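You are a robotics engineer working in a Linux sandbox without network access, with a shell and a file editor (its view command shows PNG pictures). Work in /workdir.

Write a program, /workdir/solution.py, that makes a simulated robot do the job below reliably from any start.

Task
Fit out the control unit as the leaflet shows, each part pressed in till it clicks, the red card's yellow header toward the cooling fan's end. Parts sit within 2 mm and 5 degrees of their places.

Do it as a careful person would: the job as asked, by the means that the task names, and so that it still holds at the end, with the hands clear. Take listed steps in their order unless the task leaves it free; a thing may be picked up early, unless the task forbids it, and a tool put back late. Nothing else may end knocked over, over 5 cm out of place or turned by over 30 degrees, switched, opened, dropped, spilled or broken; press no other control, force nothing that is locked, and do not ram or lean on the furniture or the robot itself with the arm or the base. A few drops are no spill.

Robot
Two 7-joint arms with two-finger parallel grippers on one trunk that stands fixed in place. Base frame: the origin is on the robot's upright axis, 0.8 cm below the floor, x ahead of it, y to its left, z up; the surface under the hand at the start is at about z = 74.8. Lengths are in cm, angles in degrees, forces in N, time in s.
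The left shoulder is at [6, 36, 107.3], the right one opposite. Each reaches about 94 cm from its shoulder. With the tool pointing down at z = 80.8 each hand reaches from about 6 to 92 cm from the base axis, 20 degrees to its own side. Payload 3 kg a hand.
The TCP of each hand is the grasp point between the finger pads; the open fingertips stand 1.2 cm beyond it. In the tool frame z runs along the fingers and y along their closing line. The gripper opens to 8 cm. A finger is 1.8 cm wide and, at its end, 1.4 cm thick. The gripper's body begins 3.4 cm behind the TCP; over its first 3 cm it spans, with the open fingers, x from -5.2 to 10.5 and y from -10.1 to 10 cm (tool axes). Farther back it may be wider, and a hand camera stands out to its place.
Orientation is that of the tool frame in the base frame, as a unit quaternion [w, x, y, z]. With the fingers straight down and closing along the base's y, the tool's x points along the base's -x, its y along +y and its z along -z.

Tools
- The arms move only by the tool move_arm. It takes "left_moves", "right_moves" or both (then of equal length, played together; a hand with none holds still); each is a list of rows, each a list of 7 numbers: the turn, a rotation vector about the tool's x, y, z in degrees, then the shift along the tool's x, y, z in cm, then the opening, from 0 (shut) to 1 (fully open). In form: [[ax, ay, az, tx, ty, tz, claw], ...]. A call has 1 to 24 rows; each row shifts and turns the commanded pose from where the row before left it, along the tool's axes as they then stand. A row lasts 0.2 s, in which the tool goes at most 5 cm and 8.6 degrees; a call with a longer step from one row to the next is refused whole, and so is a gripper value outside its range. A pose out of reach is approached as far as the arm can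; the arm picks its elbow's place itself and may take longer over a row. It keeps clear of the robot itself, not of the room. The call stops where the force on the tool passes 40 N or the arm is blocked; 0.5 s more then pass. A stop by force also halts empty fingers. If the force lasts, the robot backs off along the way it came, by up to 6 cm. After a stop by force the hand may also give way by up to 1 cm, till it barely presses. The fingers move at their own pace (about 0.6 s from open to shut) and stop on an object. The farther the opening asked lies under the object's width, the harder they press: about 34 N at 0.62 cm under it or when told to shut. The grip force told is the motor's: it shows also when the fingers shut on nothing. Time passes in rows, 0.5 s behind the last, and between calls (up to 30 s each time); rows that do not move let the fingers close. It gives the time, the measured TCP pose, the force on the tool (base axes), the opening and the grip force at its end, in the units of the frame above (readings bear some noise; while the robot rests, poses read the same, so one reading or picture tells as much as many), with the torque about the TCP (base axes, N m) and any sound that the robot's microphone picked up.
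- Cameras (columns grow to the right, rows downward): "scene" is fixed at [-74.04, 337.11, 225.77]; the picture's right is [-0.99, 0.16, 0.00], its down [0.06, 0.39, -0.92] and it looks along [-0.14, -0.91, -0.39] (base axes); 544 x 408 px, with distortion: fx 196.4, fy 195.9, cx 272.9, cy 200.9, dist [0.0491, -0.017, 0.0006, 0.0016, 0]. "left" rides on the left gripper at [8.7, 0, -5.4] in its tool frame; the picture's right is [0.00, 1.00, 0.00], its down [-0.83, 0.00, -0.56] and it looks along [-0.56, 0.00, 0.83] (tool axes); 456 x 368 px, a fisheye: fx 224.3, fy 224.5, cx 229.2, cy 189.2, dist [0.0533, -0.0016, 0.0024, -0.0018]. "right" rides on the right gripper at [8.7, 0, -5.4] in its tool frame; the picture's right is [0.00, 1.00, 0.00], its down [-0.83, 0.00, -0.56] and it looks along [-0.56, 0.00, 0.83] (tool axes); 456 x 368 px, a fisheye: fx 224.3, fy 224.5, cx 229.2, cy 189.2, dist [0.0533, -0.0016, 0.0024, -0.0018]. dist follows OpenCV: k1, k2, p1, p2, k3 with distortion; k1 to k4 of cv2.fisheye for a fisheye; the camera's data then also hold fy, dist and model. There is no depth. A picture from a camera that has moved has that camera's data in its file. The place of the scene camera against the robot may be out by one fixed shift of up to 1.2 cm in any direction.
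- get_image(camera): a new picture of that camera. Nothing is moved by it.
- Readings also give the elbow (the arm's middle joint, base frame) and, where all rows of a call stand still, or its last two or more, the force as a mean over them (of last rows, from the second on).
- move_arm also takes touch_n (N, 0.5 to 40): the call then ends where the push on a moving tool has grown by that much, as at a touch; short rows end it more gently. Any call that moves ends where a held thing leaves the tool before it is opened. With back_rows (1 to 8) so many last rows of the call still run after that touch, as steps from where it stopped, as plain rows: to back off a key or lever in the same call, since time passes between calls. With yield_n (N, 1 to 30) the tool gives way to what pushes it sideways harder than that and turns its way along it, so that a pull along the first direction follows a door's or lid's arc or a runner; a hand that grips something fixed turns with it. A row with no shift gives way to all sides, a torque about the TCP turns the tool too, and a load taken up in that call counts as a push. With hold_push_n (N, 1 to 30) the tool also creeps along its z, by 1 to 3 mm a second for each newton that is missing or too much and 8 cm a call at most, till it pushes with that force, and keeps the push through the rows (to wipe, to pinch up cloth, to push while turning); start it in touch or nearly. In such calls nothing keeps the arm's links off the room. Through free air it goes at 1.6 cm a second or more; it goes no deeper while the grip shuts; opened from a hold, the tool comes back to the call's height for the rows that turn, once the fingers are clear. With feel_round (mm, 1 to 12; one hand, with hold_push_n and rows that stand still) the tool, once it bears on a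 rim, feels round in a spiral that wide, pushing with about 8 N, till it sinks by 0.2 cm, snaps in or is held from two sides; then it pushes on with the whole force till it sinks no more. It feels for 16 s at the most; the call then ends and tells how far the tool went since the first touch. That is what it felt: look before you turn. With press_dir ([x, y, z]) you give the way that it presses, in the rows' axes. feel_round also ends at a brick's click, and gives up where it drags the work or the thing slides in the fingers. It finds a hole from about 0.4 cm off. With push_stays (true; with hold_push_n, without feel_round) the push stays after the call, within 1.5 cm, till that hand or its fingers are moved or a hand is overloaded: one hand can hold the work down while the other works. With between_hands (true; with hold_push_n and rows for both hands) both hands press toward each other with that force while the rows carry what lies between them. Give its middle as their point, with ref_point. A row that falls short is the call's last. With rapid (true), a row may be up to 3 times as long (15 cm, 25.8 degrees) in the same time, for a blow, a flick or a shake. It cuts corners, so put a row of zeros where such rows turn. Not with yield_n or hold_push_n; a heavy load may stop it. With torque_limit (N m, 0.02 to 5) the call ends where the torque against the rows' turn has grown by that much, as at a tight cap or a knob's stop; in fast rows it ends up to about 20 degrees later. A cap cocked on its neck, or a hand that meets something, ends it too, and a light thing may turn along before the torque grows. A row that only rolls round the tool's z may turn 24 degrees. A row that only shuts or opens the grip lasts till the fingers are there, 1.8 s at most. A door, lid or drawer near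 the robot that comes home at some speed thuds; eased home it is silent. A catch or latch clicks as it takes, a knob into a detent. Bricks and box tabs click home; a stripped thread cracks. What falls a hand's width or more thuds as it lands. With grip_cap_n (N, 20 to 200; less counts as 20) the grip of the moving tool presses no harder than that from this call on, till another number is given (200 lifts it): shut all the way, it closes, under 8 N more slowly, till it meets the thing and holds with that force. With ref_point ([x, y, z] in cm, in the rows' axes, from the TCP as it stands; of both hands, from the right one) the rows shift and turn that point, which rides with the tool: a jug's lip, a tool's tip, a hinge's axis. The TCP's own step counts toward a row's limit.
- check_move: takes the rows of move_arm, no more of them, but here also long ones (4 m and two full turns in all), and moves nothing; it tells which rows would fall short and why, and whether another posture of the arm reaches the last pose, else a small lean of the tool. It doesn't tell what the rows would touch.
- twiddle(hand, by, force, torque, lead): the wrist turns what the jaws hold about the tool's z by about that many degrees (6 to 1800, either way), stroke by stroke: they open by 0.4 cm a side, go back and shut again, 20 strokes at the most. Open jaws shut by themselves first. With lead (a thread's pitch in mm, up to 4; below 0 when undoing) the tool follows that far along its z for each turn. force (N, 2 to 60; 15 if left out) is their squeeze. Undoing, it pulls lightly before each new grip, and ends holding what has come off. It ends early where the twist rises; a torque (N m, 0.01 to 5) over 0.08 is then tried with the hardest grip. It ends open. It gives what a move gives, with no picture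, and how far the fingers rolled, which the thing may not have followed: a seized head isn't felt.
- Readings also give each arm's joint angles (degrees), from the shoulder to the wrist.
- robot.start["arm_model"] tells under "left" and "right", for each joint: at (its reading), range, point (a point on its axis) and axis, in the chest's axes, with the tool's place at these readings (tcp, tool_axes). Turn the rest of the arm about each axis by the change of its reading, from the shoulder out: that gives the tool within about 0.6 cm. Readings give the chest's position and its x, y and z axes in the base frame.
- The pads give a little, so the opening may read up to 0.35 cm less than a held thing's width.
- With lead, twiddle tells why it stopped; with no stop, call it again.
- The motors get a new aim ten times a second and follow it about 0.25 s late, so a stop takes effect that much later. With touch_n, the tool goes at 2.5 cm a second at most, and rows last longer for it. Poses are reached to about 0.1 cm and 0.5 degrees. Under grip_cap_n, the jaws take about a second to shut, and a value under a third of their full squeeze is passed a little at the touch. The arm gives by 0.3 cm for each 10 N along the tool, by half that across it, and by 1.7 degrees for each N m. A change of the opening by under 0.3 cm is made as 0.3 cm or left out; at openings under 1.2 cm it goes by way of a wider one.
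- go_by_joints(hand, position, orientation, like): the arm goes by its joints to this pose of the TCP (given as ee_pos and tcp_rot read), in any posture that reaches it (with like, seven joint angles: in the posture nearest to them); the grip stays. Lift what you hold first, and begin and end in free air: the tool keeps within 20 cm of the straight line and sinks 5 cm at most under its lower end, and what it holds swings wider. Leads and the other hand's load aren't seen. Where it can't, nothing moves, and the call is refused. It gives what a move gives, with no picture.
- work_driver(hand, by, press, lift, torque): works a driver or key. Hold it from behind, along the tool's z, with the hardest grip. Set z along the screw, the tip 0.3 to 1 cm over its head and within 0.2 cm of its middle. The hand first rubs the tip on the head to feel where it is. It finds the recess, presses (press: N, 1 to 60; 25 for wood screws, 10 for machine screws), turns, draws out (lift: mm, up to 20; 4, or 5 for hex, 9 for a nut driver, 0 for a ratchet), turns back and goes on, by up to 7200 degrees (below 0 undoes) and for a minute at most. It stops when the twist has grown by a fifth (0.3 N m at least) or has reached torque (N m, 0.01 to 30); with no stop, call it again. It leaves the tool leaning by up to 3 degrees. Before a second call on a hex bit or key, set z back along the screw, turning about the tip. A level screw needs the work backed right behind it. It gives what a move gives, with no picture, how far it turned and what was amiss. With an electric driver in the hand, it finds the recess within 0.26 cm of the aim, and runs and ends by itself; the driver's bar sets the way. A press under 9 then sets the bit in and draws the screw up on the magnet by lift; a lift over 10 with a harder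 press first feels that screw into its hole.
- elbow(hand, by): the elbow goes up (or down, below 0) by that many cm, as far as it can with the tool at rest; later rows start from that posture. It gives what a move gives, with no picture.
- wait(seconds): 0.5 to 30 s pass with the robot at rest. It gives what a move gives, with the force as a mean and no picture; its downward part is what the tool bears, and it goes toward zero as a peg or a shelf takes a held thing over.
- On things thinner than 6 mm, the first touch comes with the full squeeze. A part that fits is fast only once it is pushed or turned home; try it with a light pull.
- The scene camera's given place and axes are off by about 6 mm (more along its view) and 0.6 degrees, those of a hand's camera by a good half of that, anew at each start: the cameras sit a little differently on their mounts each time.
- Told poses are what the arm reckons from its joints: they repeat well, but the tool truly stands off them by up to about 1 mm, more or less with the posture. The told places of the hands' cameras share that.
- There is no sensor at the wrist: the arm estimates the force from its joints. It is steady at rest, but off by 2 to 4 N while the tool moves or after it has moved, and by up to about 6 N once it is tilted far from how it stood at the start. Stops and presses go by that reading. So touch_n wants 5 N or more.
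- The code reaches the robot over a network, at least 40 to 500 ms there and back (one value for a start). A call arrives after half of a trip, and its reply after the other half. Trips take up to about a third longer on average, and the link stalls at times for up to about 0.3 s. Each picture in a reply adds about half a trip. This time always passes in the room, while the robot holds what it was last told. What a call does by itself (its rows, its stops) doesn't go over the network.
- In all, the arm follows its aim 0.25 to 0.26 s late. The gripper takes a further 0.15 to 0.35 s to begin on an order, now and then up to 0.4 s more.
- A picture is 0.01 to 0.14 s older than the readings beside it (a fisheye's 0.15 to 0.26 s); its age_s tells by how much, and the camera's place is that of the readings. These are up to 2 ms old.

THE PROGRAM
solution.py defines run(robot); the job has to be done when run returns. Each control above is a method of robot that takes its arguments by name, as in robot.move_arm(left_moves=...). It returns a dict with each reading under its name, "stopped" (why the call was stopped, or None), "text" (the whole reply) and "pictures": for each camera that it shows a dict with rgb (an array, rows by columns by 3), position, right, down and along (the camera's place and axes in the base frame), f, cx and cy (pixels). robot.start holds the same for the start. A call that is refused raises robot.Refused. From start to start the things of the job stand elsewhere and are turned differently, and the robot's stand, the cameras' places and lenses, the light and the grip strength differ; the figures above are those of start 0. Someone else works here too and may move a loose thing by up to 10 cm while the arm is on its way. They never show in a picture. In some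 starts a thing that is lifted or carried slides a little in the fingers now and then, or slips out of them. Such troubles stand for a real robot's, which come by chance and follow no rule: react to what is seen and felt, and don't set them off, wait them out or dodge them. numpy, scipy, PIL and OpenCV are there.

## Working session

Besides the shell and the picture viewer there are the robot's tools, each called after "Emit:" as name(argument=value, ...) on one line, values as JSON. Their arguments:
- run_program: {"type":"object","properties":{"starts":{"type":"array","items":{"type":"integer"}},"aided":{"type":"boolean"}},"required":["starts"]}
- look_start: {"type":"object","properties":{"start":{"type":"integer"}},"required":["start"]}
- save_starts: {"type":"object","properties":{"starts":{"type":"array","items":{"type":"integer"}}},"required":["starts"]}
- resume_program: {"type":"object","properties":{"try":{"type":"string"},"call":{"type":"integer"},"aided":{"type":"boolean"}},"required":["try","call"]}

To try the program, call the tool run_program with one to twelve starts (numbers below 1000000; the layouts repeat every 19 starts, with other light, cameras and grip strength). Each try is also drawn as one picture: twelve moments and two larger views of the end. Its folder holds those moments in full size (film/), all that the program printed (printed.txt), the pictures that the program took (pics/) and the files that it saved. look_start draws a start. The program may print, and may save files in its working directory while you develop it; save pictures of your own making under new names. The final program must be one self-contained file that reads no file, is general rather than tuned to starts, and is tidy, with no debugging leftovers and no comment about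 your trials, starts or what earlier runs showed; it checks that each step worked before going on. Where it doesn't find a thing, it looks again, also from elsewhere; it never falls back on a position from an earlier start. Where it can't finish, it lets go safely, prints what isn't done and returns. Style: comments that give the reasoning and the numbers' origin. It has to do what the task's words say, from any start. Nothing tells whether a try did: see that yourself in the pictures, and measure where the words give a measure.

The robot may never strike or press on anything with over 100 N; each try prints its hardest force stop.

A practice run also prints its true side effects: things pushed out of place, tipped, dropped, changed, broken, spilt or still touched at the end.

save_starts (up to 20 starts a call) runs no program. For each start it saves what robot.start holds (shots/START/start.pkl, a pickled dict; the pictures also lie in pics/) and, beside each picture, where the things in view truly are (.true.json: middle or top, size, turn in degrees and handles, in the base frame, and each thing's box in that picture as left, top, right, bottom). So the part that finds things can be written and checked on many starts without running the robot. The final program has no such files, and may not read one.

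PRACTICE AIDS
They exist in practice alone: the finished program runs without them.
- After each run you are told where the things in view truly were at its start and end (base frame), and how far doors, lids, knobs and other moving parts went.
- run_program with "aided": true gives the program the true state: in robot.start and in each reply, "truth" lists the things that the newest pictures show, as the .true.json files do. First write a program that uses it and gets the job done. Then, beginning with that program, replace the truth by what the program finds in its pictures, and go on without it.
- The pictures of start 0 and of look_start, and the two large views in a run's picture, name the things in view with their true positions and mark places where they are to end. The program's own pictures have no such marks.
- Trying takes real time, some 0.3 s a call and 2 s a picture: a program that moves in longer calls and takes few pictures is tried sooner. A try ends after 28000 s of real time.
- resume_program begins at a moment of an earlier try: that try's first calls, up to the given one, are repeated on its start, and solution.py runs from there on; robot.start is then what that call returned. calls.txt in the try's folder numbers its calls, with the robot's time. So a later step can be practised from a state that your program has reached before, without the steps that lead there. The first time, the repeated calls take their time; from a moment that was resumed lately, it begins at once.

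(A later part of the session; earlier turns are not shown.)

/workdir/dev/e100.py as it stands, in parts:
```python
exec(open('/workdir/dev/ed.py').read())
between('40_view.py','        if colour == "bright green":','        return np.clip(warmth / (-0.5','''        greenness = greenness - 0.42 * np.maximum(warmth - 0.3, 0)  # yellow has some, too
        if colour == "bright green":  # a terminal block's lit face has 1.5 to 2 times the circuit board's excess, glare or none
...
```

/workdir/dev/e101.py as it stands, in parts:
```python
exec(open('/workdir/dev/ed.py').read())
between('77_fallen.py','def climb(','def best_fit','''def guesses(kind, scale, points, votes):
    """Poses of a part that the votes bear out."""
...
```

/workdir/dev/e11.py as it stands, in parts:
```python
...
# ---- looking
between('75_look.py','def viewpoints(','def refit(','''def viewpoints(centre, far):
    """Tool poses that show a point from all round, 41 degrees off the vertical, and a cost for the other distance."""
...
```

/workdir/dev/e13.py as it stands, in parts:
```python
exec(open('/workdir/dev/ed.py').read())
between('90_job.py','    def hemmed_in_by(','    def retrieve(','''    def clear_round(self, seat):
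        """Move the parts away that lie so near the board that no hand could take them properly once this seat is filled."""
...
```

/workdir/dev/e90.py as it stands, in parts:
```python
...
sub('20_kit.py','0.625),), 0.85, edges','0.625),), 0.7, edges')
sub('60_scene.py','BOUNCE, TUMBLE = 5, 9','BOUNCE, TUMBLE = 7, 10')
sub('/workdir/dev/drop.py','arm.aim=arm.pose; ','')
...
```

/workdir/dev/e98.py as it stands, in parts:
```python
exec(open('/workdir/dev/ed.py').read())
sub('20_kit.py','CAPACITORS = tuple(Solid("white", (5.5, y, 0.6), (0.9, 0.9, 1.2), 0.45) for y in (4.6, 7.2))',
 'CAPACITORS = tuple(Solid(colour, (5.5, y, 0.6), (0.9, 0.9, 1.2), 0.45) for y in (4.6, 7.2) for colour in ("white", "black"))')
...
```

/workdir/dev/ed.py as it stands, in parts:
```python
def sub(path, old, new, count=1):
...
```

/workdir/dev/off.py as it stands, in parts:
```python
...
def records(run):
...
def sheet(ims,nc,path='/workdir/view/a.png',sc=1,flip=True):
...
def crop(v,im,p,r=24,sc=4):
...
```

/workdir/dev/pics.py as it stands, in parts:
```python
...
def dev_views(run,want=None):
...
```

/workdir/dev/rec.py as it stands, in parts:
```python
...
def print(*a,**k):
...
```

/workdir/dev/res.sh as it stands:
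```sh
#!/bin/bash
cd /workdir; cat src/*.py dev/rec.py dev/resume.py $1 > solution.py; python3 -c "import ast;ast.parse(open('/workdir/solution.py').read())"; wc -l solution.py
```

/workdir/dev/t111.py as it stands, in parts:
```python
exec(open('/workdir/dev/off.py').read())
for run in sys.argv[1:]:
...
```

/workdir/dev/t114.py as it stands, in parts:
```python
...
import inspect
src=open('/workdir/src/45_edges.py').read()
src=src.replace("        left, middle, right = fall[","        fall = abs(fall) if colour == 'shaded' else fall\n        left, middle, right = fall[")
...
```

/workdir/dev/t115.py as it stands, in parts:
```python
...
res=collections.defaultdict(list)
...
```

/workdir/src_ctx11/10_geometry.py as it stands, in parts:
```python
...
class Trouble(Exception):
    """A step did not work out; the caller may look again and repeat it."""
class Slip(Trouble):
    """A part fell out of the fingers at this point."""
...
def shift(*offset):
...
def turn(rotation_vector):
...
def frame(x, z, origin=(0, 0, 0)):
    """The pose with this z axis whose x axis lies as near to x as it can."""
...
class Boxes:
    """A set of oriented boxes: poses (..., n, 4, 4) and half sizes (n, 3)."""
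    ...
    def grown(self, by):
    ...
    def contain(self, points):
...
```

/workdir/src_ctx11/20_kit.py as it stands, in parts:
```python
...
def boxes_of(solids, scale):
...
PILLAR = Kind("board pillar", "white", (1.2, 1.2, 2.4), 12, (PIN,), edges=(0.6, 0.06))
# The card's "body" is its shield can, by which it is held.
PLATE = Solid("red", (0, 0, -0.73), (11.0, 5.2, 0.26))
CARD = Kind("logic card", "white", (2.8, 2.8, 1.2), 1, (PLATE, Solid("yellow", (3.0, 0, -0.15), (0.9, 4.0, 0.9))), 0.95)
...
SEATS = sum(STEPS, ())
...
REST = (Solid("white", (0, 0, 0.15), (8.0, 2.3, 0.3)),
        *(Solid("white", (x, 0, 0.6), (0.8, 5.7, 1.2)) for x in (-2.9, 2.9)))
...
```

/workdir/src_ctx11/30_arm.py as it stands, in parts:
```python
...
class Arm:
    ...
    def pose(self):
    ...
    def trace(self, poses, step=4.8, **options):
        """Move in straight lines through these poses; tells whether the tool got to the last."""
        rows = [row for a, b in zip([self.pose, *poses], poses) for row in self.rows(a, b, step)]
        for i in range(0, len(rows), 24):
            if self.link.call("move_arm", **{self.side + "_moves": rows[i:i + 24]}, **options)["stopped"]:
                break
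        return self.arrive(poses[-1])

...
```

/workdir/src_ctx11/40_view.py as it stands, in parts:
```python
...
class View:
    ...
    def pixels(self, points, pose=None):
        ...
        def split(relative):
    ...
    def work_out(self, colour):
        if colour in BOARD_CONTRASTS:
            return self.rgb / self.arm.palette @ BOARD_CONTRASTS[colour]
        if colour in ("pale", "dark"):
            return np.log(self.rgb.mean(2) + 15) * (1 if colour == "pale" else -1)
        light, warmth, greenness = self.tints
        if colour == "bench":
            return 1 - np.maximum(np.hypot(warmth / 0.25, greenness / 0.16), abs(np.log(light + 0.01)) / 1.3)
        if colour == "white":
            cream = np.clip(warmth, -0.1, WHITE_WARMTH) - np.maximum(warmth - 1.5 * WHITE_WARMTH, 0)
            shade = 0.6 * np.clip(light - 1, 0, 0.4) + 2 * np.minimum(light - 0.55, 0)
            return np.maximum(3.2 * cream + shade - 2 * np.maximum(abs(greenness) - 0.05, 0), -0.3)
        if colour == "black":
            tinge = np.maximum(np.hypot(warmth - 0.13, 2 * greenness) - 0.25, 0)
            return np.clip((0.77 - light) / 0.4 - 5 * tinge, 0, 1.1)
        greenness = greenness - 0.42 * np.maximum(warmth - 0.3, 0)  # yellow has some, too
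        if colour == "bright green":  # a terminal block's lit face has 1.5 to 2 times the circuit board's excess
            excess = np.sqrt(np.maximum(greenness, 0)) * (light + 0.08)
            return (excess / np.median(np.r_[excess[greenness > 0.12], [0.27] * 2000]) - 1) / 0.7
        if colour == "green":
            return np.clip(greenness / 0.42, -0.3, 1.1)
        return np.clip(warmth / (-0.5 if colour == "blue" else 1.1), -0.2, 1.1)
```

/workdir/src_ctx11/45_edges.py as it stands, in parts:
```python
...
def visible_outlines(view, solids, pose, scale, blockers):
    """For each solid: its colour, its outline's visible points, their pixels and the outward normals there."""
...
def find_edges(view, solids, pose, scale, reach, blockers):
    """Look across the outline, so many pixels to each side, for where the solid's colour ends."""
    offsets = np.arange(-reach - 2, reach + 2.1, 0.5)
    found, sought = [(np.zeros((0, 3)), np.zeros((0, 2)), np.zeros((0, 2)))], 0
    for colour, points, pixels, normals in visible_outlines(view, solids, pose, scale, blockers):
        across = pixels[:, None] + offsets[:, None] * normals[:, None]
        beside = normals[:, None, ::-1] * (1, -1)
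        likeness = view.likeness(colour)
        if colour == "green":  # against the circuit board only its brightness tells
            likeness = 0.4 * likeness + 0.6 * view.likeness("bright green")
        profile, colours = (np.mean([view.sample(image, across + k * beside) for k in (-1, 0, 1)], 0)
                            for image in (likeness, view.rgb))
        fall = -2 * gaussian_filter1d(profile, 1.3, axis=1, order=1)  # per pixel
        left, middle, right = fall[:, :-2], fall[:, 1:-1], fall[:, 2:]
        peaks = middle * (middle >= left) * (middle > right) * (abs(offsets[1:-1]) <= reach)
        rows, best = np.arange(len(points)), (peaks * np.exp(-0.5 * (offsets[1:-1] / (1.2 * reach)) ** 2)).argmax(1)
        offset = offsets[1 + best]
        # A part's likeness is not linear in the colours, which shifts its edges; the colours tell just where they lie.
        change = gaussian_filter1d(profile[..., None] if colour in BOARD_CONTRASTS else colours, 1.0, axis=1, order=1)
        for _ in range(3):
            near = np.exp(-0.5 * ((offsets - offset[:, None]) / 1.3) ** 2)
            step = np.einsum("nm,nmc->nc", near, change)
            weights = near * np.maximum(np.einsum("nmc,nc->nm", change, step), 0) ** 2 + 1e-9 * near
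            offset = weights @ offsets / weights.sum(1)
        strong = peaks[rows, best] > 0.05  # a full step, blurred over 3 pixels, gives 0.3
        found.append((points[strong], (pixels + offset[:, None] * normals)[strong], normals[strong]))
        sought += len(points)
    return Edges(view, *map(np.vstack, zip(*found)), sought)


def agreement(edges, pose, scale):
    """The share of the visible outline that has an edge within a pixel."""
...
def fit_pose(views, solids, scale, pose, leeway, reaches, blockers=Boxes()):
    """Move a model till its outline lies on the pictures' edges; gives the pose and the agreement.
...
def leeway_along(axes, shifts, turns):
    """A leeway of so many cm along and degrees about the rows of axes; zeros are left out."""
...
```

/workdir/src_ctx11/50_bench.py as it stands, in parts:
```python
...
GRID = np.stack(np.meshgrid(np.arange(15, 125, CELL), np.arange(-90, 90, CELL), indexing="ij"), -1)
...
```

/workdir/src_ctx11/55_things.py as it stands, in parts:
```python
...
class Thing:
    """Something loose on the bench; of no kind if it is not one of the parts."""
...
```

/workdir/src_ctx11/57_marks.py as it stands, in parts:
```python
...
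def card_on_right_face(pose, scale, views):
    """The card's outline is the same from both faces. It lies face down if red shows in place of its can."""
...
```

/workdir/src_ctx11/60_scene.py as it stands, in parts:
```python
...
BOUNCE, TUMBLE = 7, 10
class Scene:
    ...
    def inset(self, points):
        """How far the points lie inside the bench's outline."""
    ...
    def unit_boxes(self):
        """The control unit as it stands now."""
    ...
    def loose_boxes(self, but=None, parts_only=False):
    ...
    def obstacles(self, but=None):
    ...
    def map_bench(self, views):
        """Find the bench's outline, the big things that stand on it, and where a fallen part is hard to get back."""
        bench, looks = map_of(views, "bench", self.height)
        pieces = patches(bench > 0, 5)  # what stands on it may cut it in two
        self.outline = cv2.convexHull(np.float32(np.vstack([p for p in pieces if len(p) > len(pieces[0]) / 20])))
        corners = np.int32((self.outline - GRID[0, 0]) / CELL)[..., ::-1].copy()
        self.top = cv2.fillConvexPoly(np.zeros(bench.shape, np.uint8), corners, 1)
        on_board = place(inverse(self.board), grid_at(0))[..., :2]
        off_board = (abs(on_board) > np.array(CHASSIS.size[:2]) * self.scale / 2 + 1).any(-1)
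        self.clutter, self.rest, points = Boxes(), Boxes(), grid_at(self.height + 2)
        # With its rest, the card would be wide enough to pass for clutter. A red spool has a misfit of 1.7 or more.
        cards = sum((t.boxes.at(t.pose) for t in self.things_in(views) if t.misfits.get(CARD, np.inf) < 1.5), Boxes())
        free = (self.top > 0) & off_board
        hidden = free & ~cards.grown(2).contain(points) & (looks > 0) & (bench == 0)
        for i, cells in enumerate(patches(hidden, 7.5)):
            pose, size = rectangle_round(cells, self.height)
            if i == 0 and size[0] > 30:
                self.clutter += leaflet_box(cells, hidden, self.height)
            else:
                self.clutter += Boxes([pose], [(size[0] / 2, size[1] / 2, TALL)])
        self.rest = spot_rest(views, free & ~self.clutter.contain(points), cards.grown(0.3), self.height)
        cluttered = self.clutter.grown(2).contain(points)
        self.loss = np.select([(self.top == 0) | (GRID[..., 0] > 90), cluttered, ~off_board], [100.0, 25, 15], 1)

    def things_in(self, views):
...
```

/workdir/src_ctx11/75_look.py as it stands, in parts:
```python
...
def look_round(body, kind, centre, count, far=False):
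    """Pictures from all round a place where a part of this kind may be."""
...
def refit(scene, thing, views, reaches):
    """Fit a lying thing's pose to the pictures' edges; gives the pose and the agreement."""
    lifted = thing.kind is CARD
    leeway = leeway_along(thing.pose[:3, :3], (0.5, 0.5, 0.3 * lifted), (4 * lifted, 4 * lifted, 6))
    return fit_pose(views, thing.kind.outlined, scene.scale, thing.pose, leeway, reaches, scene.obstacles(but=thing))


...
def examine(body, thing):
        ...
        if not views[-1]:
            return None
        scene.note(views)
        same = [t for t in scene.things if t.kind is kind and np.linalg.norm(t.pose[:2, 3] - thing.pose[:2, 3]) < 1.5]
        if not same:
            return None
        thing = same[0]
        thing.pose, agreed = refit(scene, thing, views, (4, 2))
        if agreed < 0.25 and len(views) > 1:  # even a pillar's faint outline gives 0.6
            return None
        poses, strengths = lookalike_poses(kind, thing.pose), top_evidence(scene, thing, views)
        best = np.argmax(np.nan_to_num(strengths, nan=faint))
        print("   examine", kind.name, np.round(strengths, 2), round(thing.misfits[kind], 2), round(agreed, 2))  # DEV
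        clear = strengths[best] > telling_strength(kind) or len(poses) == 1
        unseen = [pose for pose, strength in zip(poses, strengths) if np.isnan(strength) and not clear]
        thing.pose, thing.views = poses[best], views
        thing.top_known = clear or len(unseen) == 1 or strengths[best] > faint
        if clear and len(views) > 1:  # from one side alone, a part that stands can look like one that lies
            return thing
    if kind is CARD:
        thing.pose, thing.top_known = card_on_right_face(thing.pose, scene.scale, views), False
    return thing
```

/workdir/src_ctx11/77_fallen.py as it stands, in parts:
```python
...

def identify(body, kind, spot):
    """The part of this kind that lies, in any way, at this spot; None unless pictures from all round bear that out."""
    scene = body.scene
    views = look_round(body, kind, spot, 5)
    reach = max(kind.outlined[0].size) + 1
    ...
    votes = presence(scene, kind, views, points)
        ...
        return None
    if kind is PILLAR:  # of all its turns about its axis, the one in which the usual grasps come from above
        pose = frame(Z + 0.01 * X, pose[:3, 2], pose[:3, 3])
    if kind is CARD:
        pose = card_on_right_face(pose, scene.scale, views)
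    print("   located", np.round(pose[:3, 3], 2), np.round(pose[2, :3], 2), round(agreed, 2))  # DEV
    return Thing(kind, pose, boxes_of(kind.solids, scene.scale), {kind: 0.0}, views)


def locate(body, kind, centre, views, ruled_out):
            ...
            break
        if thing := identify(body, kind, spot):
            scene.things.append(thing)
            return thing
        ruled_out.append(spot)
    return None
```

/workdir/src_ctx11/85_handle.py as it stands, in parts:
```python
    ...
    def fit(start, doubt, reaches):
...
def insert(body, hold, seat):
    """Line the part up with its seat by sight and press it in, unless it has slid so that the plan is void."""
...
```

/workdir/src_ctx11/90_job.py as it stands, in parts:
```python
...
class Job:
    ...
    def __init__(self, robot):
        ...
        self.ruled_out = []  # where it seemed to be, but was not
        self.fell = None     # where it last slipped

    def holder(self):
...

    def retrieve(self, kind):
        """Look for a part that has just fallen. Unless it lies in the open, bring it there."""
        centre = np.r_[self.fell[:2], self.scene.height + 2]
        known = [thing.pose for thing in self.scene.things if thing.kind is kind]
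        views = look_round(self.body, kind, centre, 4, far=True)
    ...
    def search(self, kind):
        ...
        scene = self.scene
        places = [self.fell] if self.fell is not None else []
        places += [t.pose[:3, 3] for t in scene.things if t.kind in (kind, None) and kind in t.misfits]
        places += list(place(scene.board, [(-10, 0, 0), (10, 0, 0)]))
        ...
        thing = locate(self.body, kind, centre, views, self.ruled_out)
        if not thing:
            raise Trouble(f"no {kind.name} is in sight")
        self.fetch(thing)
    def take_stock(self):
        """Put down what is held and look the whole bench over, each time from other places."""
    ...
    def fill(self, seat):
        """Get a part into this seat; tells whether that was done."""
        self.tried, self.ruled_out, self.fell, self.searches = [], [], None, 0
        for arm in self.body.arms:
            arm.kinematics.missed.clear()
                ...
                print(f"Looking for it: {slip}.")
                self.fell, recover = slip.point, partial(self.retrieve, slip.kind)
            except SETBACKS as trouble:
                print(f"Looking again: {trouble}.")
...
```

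```bash
cd /workdir && cat >> dev/t115.py <<'EOF'
print([(x[0],x[1],x[2],x[3]) for x in res['board pillar'][6:24]])
EOF
python3 dev/t115.py | tail -1; cat > dev/t116.py <<'EOF'
exec(open('/workdir/dev/pics.py').read().split("if __name__")[0])
run=sys.argv[1]; ims=[]
for v in dev_views(run,[int(x) for x in sys.argv[2:]]):
    ps=[t for t in v.scene.things if t.kind is PILLAR]
    t=min(ps,key=lambda t:np.linalg.norm(t.pose[:3,3]-v.eye))
    print(v.index,np.round(t.pose[:3,3],1),v.scene.inset([t.pose[:3,3]]))
    im=crop(v,v.rgb,t.pose[:3,3],40,3); u=np.round(v.pixels(t.pose[:3,3]))
    for _,_,px,_ in visible_outlines(v,PILLAR.solids,t.pose,v.scene.scale,Boxes()):
        for p in px: cv2.circle(im,tuple(np.round((p-u+40+.5)*3).astype(int).tolist()),1,(255,0,0),-1)
    ims.append(im)
sheet(ims,min(5,len(ims)))
EOF
python3 dev/t116.py 039_start231 592 625 666 730 784
```

```text
[(0.37, 0.5, '027_start168', 1206), (0.49, 0.8, '039_start230', 559), (0.54, 0.81, '030_start183', 614), (0.54, 0.88, '029_start183', 402), (0.54, 0.9, '026_start167', 505), (0.55, 0.85, '029_start182', 403), (0.56, 0.9, '039_start232', 533), (0.58, 0.83, '026_start167', 436), (0.58, 0.89, '034_start218', 432), (0.59, 0.84, '029_start175', 509), (0.59, 0.87, '030_start183', 650), (0.6, 0.92, '031_start203', 1392), (0.61, 0.92, '036_start227', 698), (0.61, 0.94, '031_start200', 1703), (0.62, 0.0, '029_start174', 354), (0.62, 0.89, '036_start222', 584), (0.63, 0.81, '029_start183', 475), (0.63, 0.83, '036_start225', 571)]
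592 [ 89.3 -57.9  73.7] [-0.64]
625 [ 69.3 -58.4  73.7] [-0.35]
666 [ 68.9 -58.1  73.7] [-0.11]
730 [94.5 69.2 73.7] [1.54]
784 [94.9 69.1 73.7] [-0.34]
```

View /workdir/view/a.png

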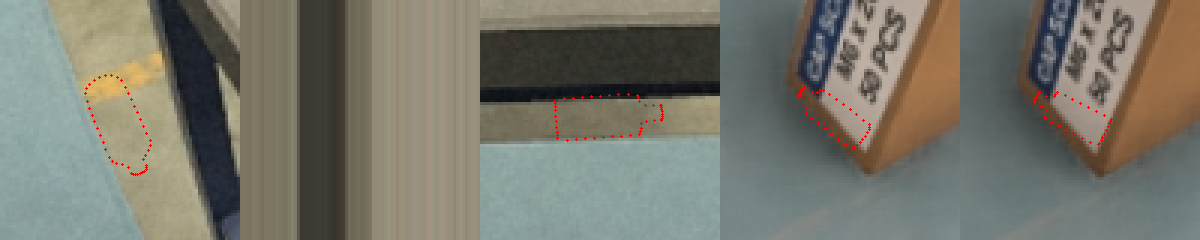

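```bash
cd /workdir && cat > /tmp/p.py <<'EOF'
exec(open('/workdir/dev/ed.py').read())
sub('20_kit.py','''# The card's "body" is its''','''SHADED_PILLAR = tuple(replace(solid, colour="shaded") for solid in PILLAR.solids)  # as it shows on white
# The card's "body" is its''')
sub('40_view.py','''        if colour in ("pale", "dark"):
            return np.log(self.rgb.mean(2) + 15) * (1 if colour == "pale" else -1)''','''        if colour in ("pale", "shaded", "dark"):
            return np.log(self.rgb.mean(2) + 15) * (-1 if colour == "dark" else 1)''')
sub('45_edges.py','''  # per pixel
''','''  # per pixel
        if colour == "shaded":  # it is lighter than its ground here and darker there
            fall = abs(fall)
''')
sub('60_scene.py','''        self.loss = np.select([(self.top == 0) | (GRID[..., 0] > 90), cluttered, ~off_board], [100.0, 25, 15], 1)
''','''        uneven = ~off_board | self.rest.grown(1.5).contain(points - Z)
        self.loss = np.select([(self.top == 0) | (GRID[..., 0] > 90), cluttered, uneven], [100.0, 25, 15], 1)
''')
sub('75_look.py','''    return fit_pose(views, thing.kind.outlined, scene.scale, thing.pose, leeway, reaches, scene.obstacles(but=thing))
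''','''    on_white = thing.kind is PILLAR and scene.rest[:1].grown(0.9).contain(thing.pose[:3, 3])
    solids = SHADED_PILLAR if on_white else thing.kind.outlined
    return fit_pose(views, solids, scene.scale, thing.pose, leeway, reaches, scene.obstacles(but=thing))
''')
sub('75_look.py','''        if agreed < 0.25 and len(views) > 1:  # even a pillar's faint outline gives 0.6
''','''        if agreed < 0.45 and len(views) > 1:  # a pillar's faint outline gives 0.5 or more, a label or the floor less
''')
sub('77_fallen.py','''    if kind is PILLAR:  # of all its turns about its axis, the one in which the usual grasps come from above
        pose = frame(Z + 0.01 * X, pose[:3, 2], pose[:3, 3])
    if kind is CARD:
        pose = card_on_right_face(pose, scene.scale, views)
    print("   located", np.round(pose[:3, 3], 2), np.round(pose[2, :3], 2), round(agreed, 2))  # DEV
    return Thing(kind, pose, boxes_of(kind.solids, scene.scale), {kind: 0.0}, views)
''','''    print("   located", np.round(pose[:3, 3], 2), np.round(pose[2, :3], 2), round(agreed, 2))  # DEV
    return found(scene, kind, pose, views)
''')
sub('77_fallen.py','''def identify(body, kind, spot):''','''def found(scene, kind, pose, views):
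    """Add a part that these pictures show in this pose to the scene's things."""
    if kind is PILLAR:  # of all its turns about its axis, the one in which the usual grasps come from above
        pose = frame(Z + 0.01 * X, pose[:3, 2], pose[:3, 3])
    if kind is CARD:
        pose = card_on_right_face(pose, scene.scale, views)
    scene.things.append(Thing(kind, pose, boxes_of(kind.solids, scene.scale), {kind: 0.0}, views))
    return scene.things[-1]


def identify(body, kind, spot):''')
sub('77_fallen.py','''            scene.things.append(thing)
            return thing
        ruled_out.append(spot)
    return None
''','''            return thing
        ruled_out.append(spot)
    return None


def pillar_on_rest(body):
    """The pillar that lies on the strip of the card's rest, or None. White on white, it shows only by its shading."""
    scene, strip = body.scene, body.scene.rest.poses[0]
    views = look_round(body, PILLAR, strip[:3, 3], 5)
    blockers = scene.unit_boxes() + scene.rest.grown(-0.2) + scene.loose_boxes(parts_only=True)

    def rough(pose):
        edges = [find_edges(view, SHADED_PILLAR[:1], pose, scene.scale, 2, blockers) for view in views]
        return agreement(edges, pose, scene.scale)

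    def fine(pose):
        leeway = leeway_along(pose[:3, :3], (0.4, 0.4, 0.1), (0, 0, 12))
        return fit_pose(views, SHADED_PILLAR, scene.scale, pose, leeway, (4, 3, 2), blockers)

    ways = itertools.product(np.linspace(-1.8, 1.8, 9), np.linspace(-1.2, 1.2, 7), range(0, 360, 20))
    level = (REST[0].size[2] + PILLAR.size[0]) / 2
    poses = [strip @ shift(scene.scale * np.array([x, y, level])) @ turn(Z * yaw) @ turn(-Y * 90) for x, y, yaw in ways]
    pose, agreed = max(map(fine, sorted(poses, key=rough)[-20:]), key=lambda fit: fit[1])
    print("   on rest", np.round(pose[:3, 3], 2), round(agreed, 2))  # DEV
    return found(scene, PILLAR, pose, views) if agreed > 0.55 else None  # the rest's own edges give up to 0.45
''')
sub('90_job.py','''        self.fell = None     # where it last slipped
''','''        self.slips = []      # the latest first
''')
sub('90_job.py','''    def retrieve(self, kind):
        """Look for a part that has just fallen. Unless it lies in the open, bring it there."""
        centre = np.r_[self.fell[:2], self.scene.height + 2]
''','''    def retrieve(self, slip):
        """Look for a part that has just fallen. Unless it lies in the open, bring it there."""
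        kind, centre = slip.kind, np.r_[slip.point[:2], self.scene.height + 2]
''')
sub('90_job.py','''        places = [self.fell] if self.fell is not None else []
''','''        places = [slip.point for slip in self.slips if slip.kind is kind] + list(scene.rest.poses[:1, :3, 3])
''')
sub('90_job.py','''        if not thing:
            raise Trouble(f"no {kind.name} is in sight")''','''        if not thing and kind is PILLAR and scene.rest.grown(5).contain(centre):
            thing = pillar_on_rest(self.body)
        if not thing:
            raise Trouble(f"no {kind.name} is in sight")''')
sub('90_job.py','''        self.tried, self.ruled_out, self.fell, self.searches = [], [], None, 0
''','''        self.tried, self.ruled_out, self.searches = [], [], 0
''')
sub('90_job.py','''                self.fell, recover = slip.point, partial(self.retrieve, slip.kind)
''','''                self.slips.insert(0, slip)
                recover = partial(self.retrieve, slip)
''')
EOF
python3 /tmp/p.py; grep -n "fell" src/*.py dev/sim.py dev/drop*.py | grep -v '"""\|#'; sed -n '/^class Boxes/,$p' src/10_geometry.py; sed -n '/^class Slip/,/^$/p' src/10_geometry.py; sed -n '/^def spot_rest/,/^def /p' src/*.py
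```

```text
src/70_travel.py:108:            raise Trouble(f"the {arm.side} hand fell short")
class Boxes:
    """A set of oriented boxes: poses (..., n, 4, 4) and half sizes (n, 3)."""

    def __init__(self, poses=(), halves=()):
        self.halves = np.asarray(halves, float).reshape(-1, 3)
        self.poses = np.asarray(poses, float) if len(self.halves) else np.zeros((0, 4, 4))

    @classmethod
    def spanning(cls, ranges):
        """Boxes from rows of (x0, x1, y0, y1, z0, z1)."""
        r = np.asarray(ranges, float).reshape(-1, 3, 2)
        return cls([shift(c) for c in r.mean(2)], abs(r[..., 1] - r[..., 0]) / 2)

    def __getitem__(self, which):
        return Boxes(self.poses[which], self.halves[which])

    def __add__(self, other):
        return Boxes(np.concatenate([self.poses, other.poses], -3), np.vstack([self.halves, other.halves]))

    def at(self, T):
        """The boxes carried to a pose, or to each of a stack of poses."""
        return Boxes(np.asarray(T)[..., None, :, :] @ self.poses, self.halves)

    def grown(self, by):
        return Boxes(self.poses, self.halves + np.asarray(by, float).reshape(-1, 1))

    def lowest(self):
        return (self.poses[..., 2, 3] - (abs(self.poses[..., 2, :3]) * self.halves).sum(-1)).min(-1)

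    def contain(self, points):
        local = (np.reshape(points, (-1, 3)) - self.poses[:, None, :3, 3]) @ self.poses[:, :3, :3]
        return (abs(local) < self.halves[:, None]).all(2).any(0).reshape(points.shape[:-1])

    def hide(self, eye, points):
        """Which of the points lie behind or in a box, as seen from the eye."""
        R, centres = self.poses[:, :3, :3], self.poses[:, :3, 3]
        start = np.einsum("bi,bij->bj", eye - centres, R)[:, None]
        way = (points - eye) @ R
        way[abs(way) < 1e-9] = 1e-9
        a, b = (-self.halves[:, None] - start) / way, (self.halves[:, None] - start) / way
        enter, leave = np.minimum(a, b).max(2), np.maximum(a, b).min(2)
        return ((enter < leave) & (enter < 1) & (leave > 0)).any(0)

    def gap(self, other, enough=3.0):
        """The least distance to the other boxes for each pose of the stack (negative: overlap).

        The separating axis test gives a lower bound, which errs on the safe side.
        """
        A = self.poses.reshape(-1, len(self.halves), 4, 4)
        out = np.full(len(A), float(enough))
        # Pairs that are far apart even with a ball round our box need no closer test.
        local = np.einsum("nabi,bij->nabj", A[:, :, None, :3, 3] - other.poses[:, :3, 3], other.poses[:, :3, :3])
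        apart = np.linalg.norm(np.maximum(abs(local) - other.halves, 0), axis=-1)
        n, a, b = np.nonzero(apart - np.linalg.norm(self.halves, axis=1)[:, None] < enough)
        R = other.poses[b, :3, :3].transpose(0, 2, 1) @ A[n, a, :3, :3]
        t, M, hb, ha = local[n, a, b], abs(R), other.halves[b], self.halves[a]
        faces_b = abs(t) - hb - np.einsum("nij,nj->ni", M, ha)
        faces_a = abs(np.einsum("ni,nij->nj", t, R)) - ha - np.einsum("ni,nij->nj", hb, M)
        i, k = [1, 2, 0], [2, 0, 1]
        edges = (abs(t[:, k, None] * R[:, i] - t[:, i, None] * R[:, k])
                 - hb[:, i, None] * M[:, k] - hb[:, k, None] * M[:, i]
                 - ha[:, None, i] * M[:, :, k] - ha[:, None, k] * M[:, :, i])
        sine = np.sqrt(np.maximum(1 - R * R, 1e-12))
        edges = np.where(sine > 0.05, edges / sine, -np.inf).reshape(-1, 9)
        np.minimum.at(out, n, np.hstack([faces_a, faces_b, edges]).max(1))
        return out.reshape(self.poses.shape[:-3])


class Slip(Trouble):
    """A part fell out of the fingers at this point."""

def spot_rest(views, free, cards, height):
    """The boxes of the card's rest: it is whiter than the free bench round it, and no bench shows through it."""
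    white, bench = shares_of(views, ("white", "bench"), height + 0.5)
    maps = white * ~cards.contain(grid_at(height + 1)), np.maximum(bench, ~free)
    score, pose, scale = best_match(maps, (footprint(REST) - footprint(REST, 2), -footprint(REST)), height, SCALES)
    level = leeway_along(np.eye(3), (0.5, 0.5, 0), (0, 0, 5))
    pose, agreed = fit_pose(nearest_views(views, pose[:3, 3]), REST, scale, pose, level, (3, 2), cards)
    print("   rest", np.round(pose[:2, 3], 1), round(score, 2), round(agreed, 2), scale)  # DEV
    found = score > 0.15 and agreed > 0.3  # a rest that shows whole scores 0.6
    return boxes_of(REST, scale).grown(0.2).at(pose) if found else Boxes()


def leaflet_box(cells, hidden, height):
```

```bash
cd /workdir && cat > /tmp/p.py <<'EOF'
exec(open('/workdir/dev/ed.py').read())
sub('90_job.py',''' + list(scene.rest.poses[:1, :3, 3])
''','''
''')
sub('90_job.py','scene.rest.grown(5).contain(centre)','scene.rest.grown(BOUNCE).contain(centre)')
EOF
python3 /tmp/p.py; cat > dev/e111.py <<'EOF'
RUN,IDX='039_start231',411
def experiment(job):
    job.take_stock()
    job.slips.append(Slip(PILLAR,np.array([57.2,-15.3,81])))
    for seat in SEATS:
        if seat.kind is PILLAR and seat not in job.scene.fitted: print('ok' if job.fill(seat) else 'FAILED')
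EOF
dev/res.sh dev/e111.py
```

```text
2502 solution.py
```

Emit:
resume_program(try="039_start231", call=411, aided=true)

```text
start 231: the program crashed; ended at 2131 s after 433 calls; force stops 0; side effects: none; picture: runs/041_start231/film.png
truly, at the start (base frame, cm): control chassis middle [61.8, 11.8, 75.2], turned -88.0 degrees; plug-in relay middle [64.8, 42.8, 74.2], turned 145.0 degrees; plug-in relay middle [50.3, 43.7, 74.2], turned 62.0 degrees; plug-in relay middle [45.2, 29.4, 74.2], turned -127.0 degrees; cartridge fuse middle [68.9, 32.4, 73.7], turned -76.0 degrees; cartridge fuse middle [63.6, 52.7, 73.7], turned 91.0 degrees; cartridge fuse middle [57.9, 32.8, 73.7], turned -169.0 degrees; three-way terminal block middle [46.1, 35.4, 73.9], turned -27.0 degrees; five-way terminal block middle [74.3, 32.6, 73.9], turned 58.0 degrees; two-way terminal block middle [41.6, 6.6, 73.9], turned -69.0 degrees; four-way terminal block middle [71.2, 56.6, 73.9], turned -22.0 degrees; encoder module middle [74.5, -13.3, 73.9], turned -67.0 degrees; cooling fan middle [88.2, -17.1, 73.9], turned -130.0 degrees; board pillar middle [43.0, 11.1, 73.8], turned -28.0 degrees; board pillar middle [66.1, -10.4, 73.8], turned 175.0 degrees; board pillar middle [76.5, -1.9, 73.8], turned 128.0 degrees
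truly, at the end (base frame, cm): control chassis middle [61.8, 11.8, 75.2], turned -88.0 degrees; plug-in relay middle [67.6, 24.0, 76.7], turned 92.0 degrees; plug-in relay middle [67.7, 19.5, 76.7], turned 92.0 degrees; plug-in relay middle [67.8, 15.0, 76.8], turned -88.0 degrees; cartridge fuse middle [61.4, 24.3, 76.2], turned 92.0 degrees; cartridge fuse middle [61.5, 20.8, 76.2], turned 91.0 degrees; cartridge fuse middle [61.6, 17.3, 76.2], turned 92.0 degrees; three-way terminal block middle [46.1, 35.4, 73.9], turned -27.0 degrees; five-way terminal block middle [74.3, 32.6, 73.9], turned 58.0 degrees; two-way terminal block middle [41.6, 6.6, 73.9], turned -69.0 degrees; four-way terminal block middle [71.2, 56.6, 73.9], turned -22.0 degrees; encoder module middle [68.0, 10.1, 77.0], turned -88.0 degrees; cooling fan middle [68.1, 2.1, 77.5], turned -178.0 degrees; board pillar middle [60.3, 1.8, 76.3], turned -30.0 degrees; board pillar middle [63.7, 2.0, 76.3], turned -51.0 degrees; board pillar middle [60.0, 10.8, 76.3], turned 153.0 degrees
Traceback (most recent call last):
  File "solution.py", line 2496, in run
    raise SystemError('experiment')
SystemError: experiment
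```

```bash
cd /workdir && sed -n '/^\[1[4-9][0-9]\]/,$p' runs/041_start231/log.txt | cut -c1-130 | grep -v "spot\|load\|   rest"| head -70
```

```text
[142]    examine board pillar [nan nan] 0.53 0.67
[145]    examine board pillar [nan] 1.13 0.83
[149]    pick left 0.96 [-0.    0.03  0.    0.    0.   -0.37] 0.0
[155]    route left left True 0.0 1449.0
[158]    board 0.9 [ 0.02 -0.    0.03  0.    0.   -0.03]
[161]    touch 0.13 0 [-0.04  0.03 -0.13 -0.05  0.08 -0.3 ]
[162]    press {} -0.01 1 [0.03 0.  ] stopped in row 16 
[164] ok
[169]    examine board pillar [ 1.15 -1.1 ] 0.5 0.8
[173]    examine board pillar [ 1.14 -1.1 ] 0.75 0.71
[177]    pick right 0.89 [ 0.   -0.01  0.03 -1.09  0.    0.  ] 1.4
[183]    route right left True 0.0 1521.7
[193]    route left left True 0.0 1553.3
[196]    board 0.92 [-0.01 -0.01  0.04  0.    0.    0.  ]
[199]    touch 0.07 0 [-0.    0.04 -0.07  0.08 -0.01 -0.34]
[200]    press {} -0.06 1 [-0.   -0.01] stopped in row 14 
[202] ok
[240]    locate board pillar [68.1 12.  75.3] 0.34
[258]    locate board pillar [66.5  8.4 76.9] 0.26
[272]    swing right False True [-23.  -1.  -1. 124.  -0.  57. -25.] [-12.  -1. -12. 125.  -0.  56. -24.] [0.5 0.4]
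[281] Looking again: no board pillar is in sight.
[336]    locate board pillar [ 40.8 -14.9  73.3] 0.06
[352]    locate board pillar [40.  -3.7 73.3] 0.03
[367]    swing left False True [-18.  -1.  -6. 125.   0.  56. -25.] [-12.  -1. -12. 125.  -0.  56. -24.] [0.5 0.2]
[373]    on rest [ 58.02 -17.35  74.14] 0.58
[377]    pick left 0.75 [-0.   -0.   -0.    0.11 -0.    0.  ] 1.6
[383]    route left left False 1.1 2005.7
[395]    examine board pillar [ 1.16 -1.05] 0.54 0.75
[398]    examine board pillar [ 1.18 -1.09] 0.76 0.8
[402]    pick left 0.91 [ 0.   -0.06  0.05  0.33 -0.   -0.  ] 0.0
[408]    route left right True 0.0 2070.0
[417]    swing left False True [-116.   17.   95.  124.  -20.   59.  -10.] [-12.  -1. -12. 125.  -0.  56. -24.] [0.3 0.2]
[421]    route right right True 0.0 2108.6
[424]    board 0.83 [-0.01  0.02  0.02  0.    0.   -0.02]
[427]    touch 0.14 0 [ 0.03 -0.01 -0.14 -0.24 -0.05  0.11]
[428]    press {} -0.01 1 [ 0.01 -0.04] stopped in row 15 
[430] ok
```

```bash
cd /workdir && cat > /tmp/p.py <<'EOF'
exec(open('/workdir/dev/ed.py').read())
sub('77_fallen.py',"if agreed > 0.55 else None  # the rest's own edges give up to 0.45","if agreed > 0.45 else None  # the rest's own edges give about 0.35")
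EOF
python3 /tmp/p.py; (timeout 570 python3 dev/sim.py 601 > /tmp/s1.txt 2>&1 & timeout 570 python3 dev/sim.py 1602 > /tmp/s2.txt 2>&1; wait); tail -3 /tmp/s1.txt /tmp/s2.txt
```

```text
tail: option used in invalid context -- 3
```

```bash
cd /workdir && tail -n 3 /tmp/s1.txt; tail -n 3 /tmp/s2.txt; dev/build.sh
```

```text
601 ok 767 150s slip moved COLLISION | 
1602 FAIL 4 808 202s moved slip slip moved COLLISION COLLISION COLLISION COLLISION COLLISION COLLISION COLLISION COLLISION COLLISION COLLISION COLLISION COLLISION COLLISION COLLISION COLLISION COLLISION COLLISION COLLISION COLLISION COLLISION COLLISION COLLISION COLLISION COLLISION COLLISION COLLISION COLLISION COLLISION COLLISION COLLISION COLLISION COLLISION COLLISION COLLISION COLLISION COLLISION COLLISION COLLISION COLLISION COLLISION COLLISION COLLISION COLLISION COLLISION COLLISION COLLISION COLLISION COLLISION COLLISION COLLISION COLLISION COLLISION COLLISION COLLISION COLLISION COLLISION COLLISION COLLISION COLLISION COLLISION COLLISION COLLISION COLLISION COLLISION COLLISION COLLISION | {'the right hand was stopped on its way up': 21}
2463 solution.py
```

```bash
cd /workdir && cat dev/t111.py; cat > dev/t117.py <<'EOF'
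exec(open('/workdir/dev/off.py').read())
# how often is a rise repeated after a press?
for run in sys.argv[1:]:
    rs=[(n,k,r) for n,k,r in records(run)]
    out=[]
    for i,(n,k,r) in enumerate(rs):
        if n=='move_arm' and k.get('touch_n')==30:
            side=[x for x in k if x.endswith('_moves')][0][:-6]
            nxt=rs[i+1:i+4]
            if len(nxt)<3 or nxt[1][0]!='move_arm' or side+'_moves' not in nxt[1][1]: continue
            want=np.linalg.norm(np.sum(nxt[1][1][side+'_moves'],0)[3:6]); got=np.linalg.norm(np.subtract(nxt[1][2][side+'_ee_pos'],nxt[0][2][side+'_ee_pos']))
            out.append(round(want-got,1))
    print(run,out)
EOF
python3 dev/t117.py 039_start229 039_start230 039_start232 | sed 's/np.float64//g'
```

```text
exec(open('/workdir/dev/off.py').read())
for run in sys.argv[1:]:
  for i,(n,k,r) in enumerate(records(run)):
    if isinstance(r,str) or n=='get_image' or n=='start': continue
    s=r['stopped'] or ''
    if 'force' in s.lower() and ('40' in s or 'passed' in s or 'over' in s):
        print(run,i,n,{x:y for x,y in k.items() if x in('touch_n','hold_push_n','feel_round')},r.get('heard'),s[:150])
039_start229 [(-0.0), (0.0), (-0.0), (-0.0), (-0.0), (-0.1), (0.2), (-0.0), (0.1), (-0.0), (0.0), (-0.0), (-0.0), (-0.1), (-0.0), (-0.0), (0.1)]
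039_start230 [(0.0), (0.1), (-0.0), (0.0), (0.1), (0.1), (0.1), (0.0), (0.0), (-0.0), (0.1), (0.1), (0.1), (0.1), (0.1), (-0.0), (0.1)]
039_start232 [(0.0), (0.0), (-0.1), (0.1), (-0.0), (-0.1), (0.0), (0.0), (0.1), (-0.1), (0.0), (-0.1), (-0.0), (-0.0), (0.0), (0.0), (-0.0)]
```

```bash
cd /workdir && grep -n -m1 -B8 -A6 COLLISION sim/1602.txt | cut -c1-220; echo; grep -n -m1 -B8 -A6 COLLISION sim/601.txt | cut -c1-220; cat dev/simwhy.py
```

```text
203-[708]    pick right 0.99 [ 0.01 -0.    0.01 -0.11  0.13  0.03] 0.0
204-[714]    load right 1.0 1.0 [-0.   -0.    0.02] [ 0.   0.1 -0. ]
205-[714]    route right right True 0.0 1139.1
206-[717]    load right 0.89 0.89 [-0.   -0.    0.01] [-0.   0.2 -0. ]
207-[717]    board 1.0 [-0. -0.  0.  0.  0.  0.]
208-[720]    touch 0.6 0 [-0.   0.  -0.6 -0.  -0.  -0. ]
209-[721]    press {'feel_round': 4} -0.02 1 [-0.01 -0.  ]
210-[722]    press {} -2.32 1 [ 0.01 -0.  ] 
211:[724] SIM COLLISION thing right_moves [ 68.65 -13.22  78.64]
212-[725] SIM COLLISION thing right_moves [ 68.65 -13.22  78.64]
213-[726] SIM COLLISION thing right_moves [ 68.65 -13.22  78.64]
214-[726] Looking again: the right hand was stopped on its way up.
215-[726] The logic card is in.
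216-[727] SIM COLLISION thing right_moves [ 68.65 -13.22  78.64]
217-[728] SIM COLLISION thing right_moves [ 68.65 -13.22  78.64]

174-[603]    pick right 0.99 [0.01 0.   0.01 0.09 0.25 0.07] 0.0
175-[609]    load right 1.0 1.0 [-0.   -0.01 -0.  ] [-0.   0.1 -0. ]
176-[609]    route right right True 0.0 1007.9
177-[612]    load right 0.9 0.9 [-0.   -0.    0.01] [-0.   0.1  0. ]
178-[612]    board 1.0 [ 0.   -0.01 -0.    0.    0.    0.01]
179-[615]    touch 0.59 0 [-0.   -0.   -0.59 -0.   -0.    0.  ]
180-[616]    press {'feel_round': 4} -0.0 1 [-0.   -0.01]
181-[617]    press {} -2.3 1 [ 0.01 -0.01] 
182:[619] SIM COLLISION thing right_moves [65.85  9.74 78.21]
183-[620] The logic card is in.
184-[623]    examine 3-way terminal block [-0.65  0.89 -0.   -0.01] 0.19 0.98
185-[626]    examine 3-way terminal block [-0.61  0.91 -0.01 -0.  ] 0.27 0.98
186-[629]    pick right 0.96 [ 0.01  0.   -0.02  0.   -0.39 -0.  ] 1.2
187-[635]    load right 0.96 0.96 [0.   0.   0.02] [-0.   0.3  0. ]
188-[635]    route right left True 0.6 1044.2
import sys; A=sys.argv[1:]; sys.argv=['x']
exec(open('/workdir/dev/sim.py').read())
simulate(int(A[0]),int(A[1])); sc=job.scene
for side,a in sim.arms.items():
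    H=hand_boxes(a['open']).at(a['pose']); F=sim.fixed(); O=F+sim.loose([a['held'][0]] if a['held'] else [])
    G=np.array([[H[i:i+1].gap(O[j:j+1]) for j in range(len(O.halves))] for i in range(11)]); i,j=np.unravel_index(G.argmin(),G.shape)
    print(side,a['pose'][:3,3],'hand box',i,'gap',G.min().round(2),'with',j,O.poses[j,:3,3],O.halves[j],'believed',H[i:i+1].gap(sc.obstacles()).round(2))
    if G.min()<.5: print([(t.kind and t.kind.name,t.pose[:3,3].round(1),t.boxes.halves[0]) for t in sc.things if np.linalg.norm(t.pose[:2,3]-O.poses[j,:2,3])<9])
a,b=sim.arms.values(); print('hands',hand_boxes(a['open']).at(a['pose']).gap(hand_boxes(b['open']).at(b['pose'])),'leaf',sim.leaf[:3,3],sim.leaf[:3,1],sc.clutter.poses[0,:3,3],sc.clutter.poses[0,:3,1],sc.clutter.halves[0])
```

```bash
cd /workdir && grep -n "touch_n\|hold_push\|snap" dev/sim.py | cut -c1-240
```

```text
107:    def move_arm(s,touch_n=None,hold_push_n=None,press_dir=None,feel_round=None,**moves):
113:                if hold_push_n and a['held'] and not a['held'][0].seat:
119:                                s.put(a,a['kin'].follow((home@inverse(pose))[None],a['q'])[0][0]); a['aim']=a['pose']; p.pose,p.seat=home,seat; return s.reply(None,'snap')
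129:                    if not touch_n: s.note('COLLISION',hit,name,a['pose'][:3,3])
```

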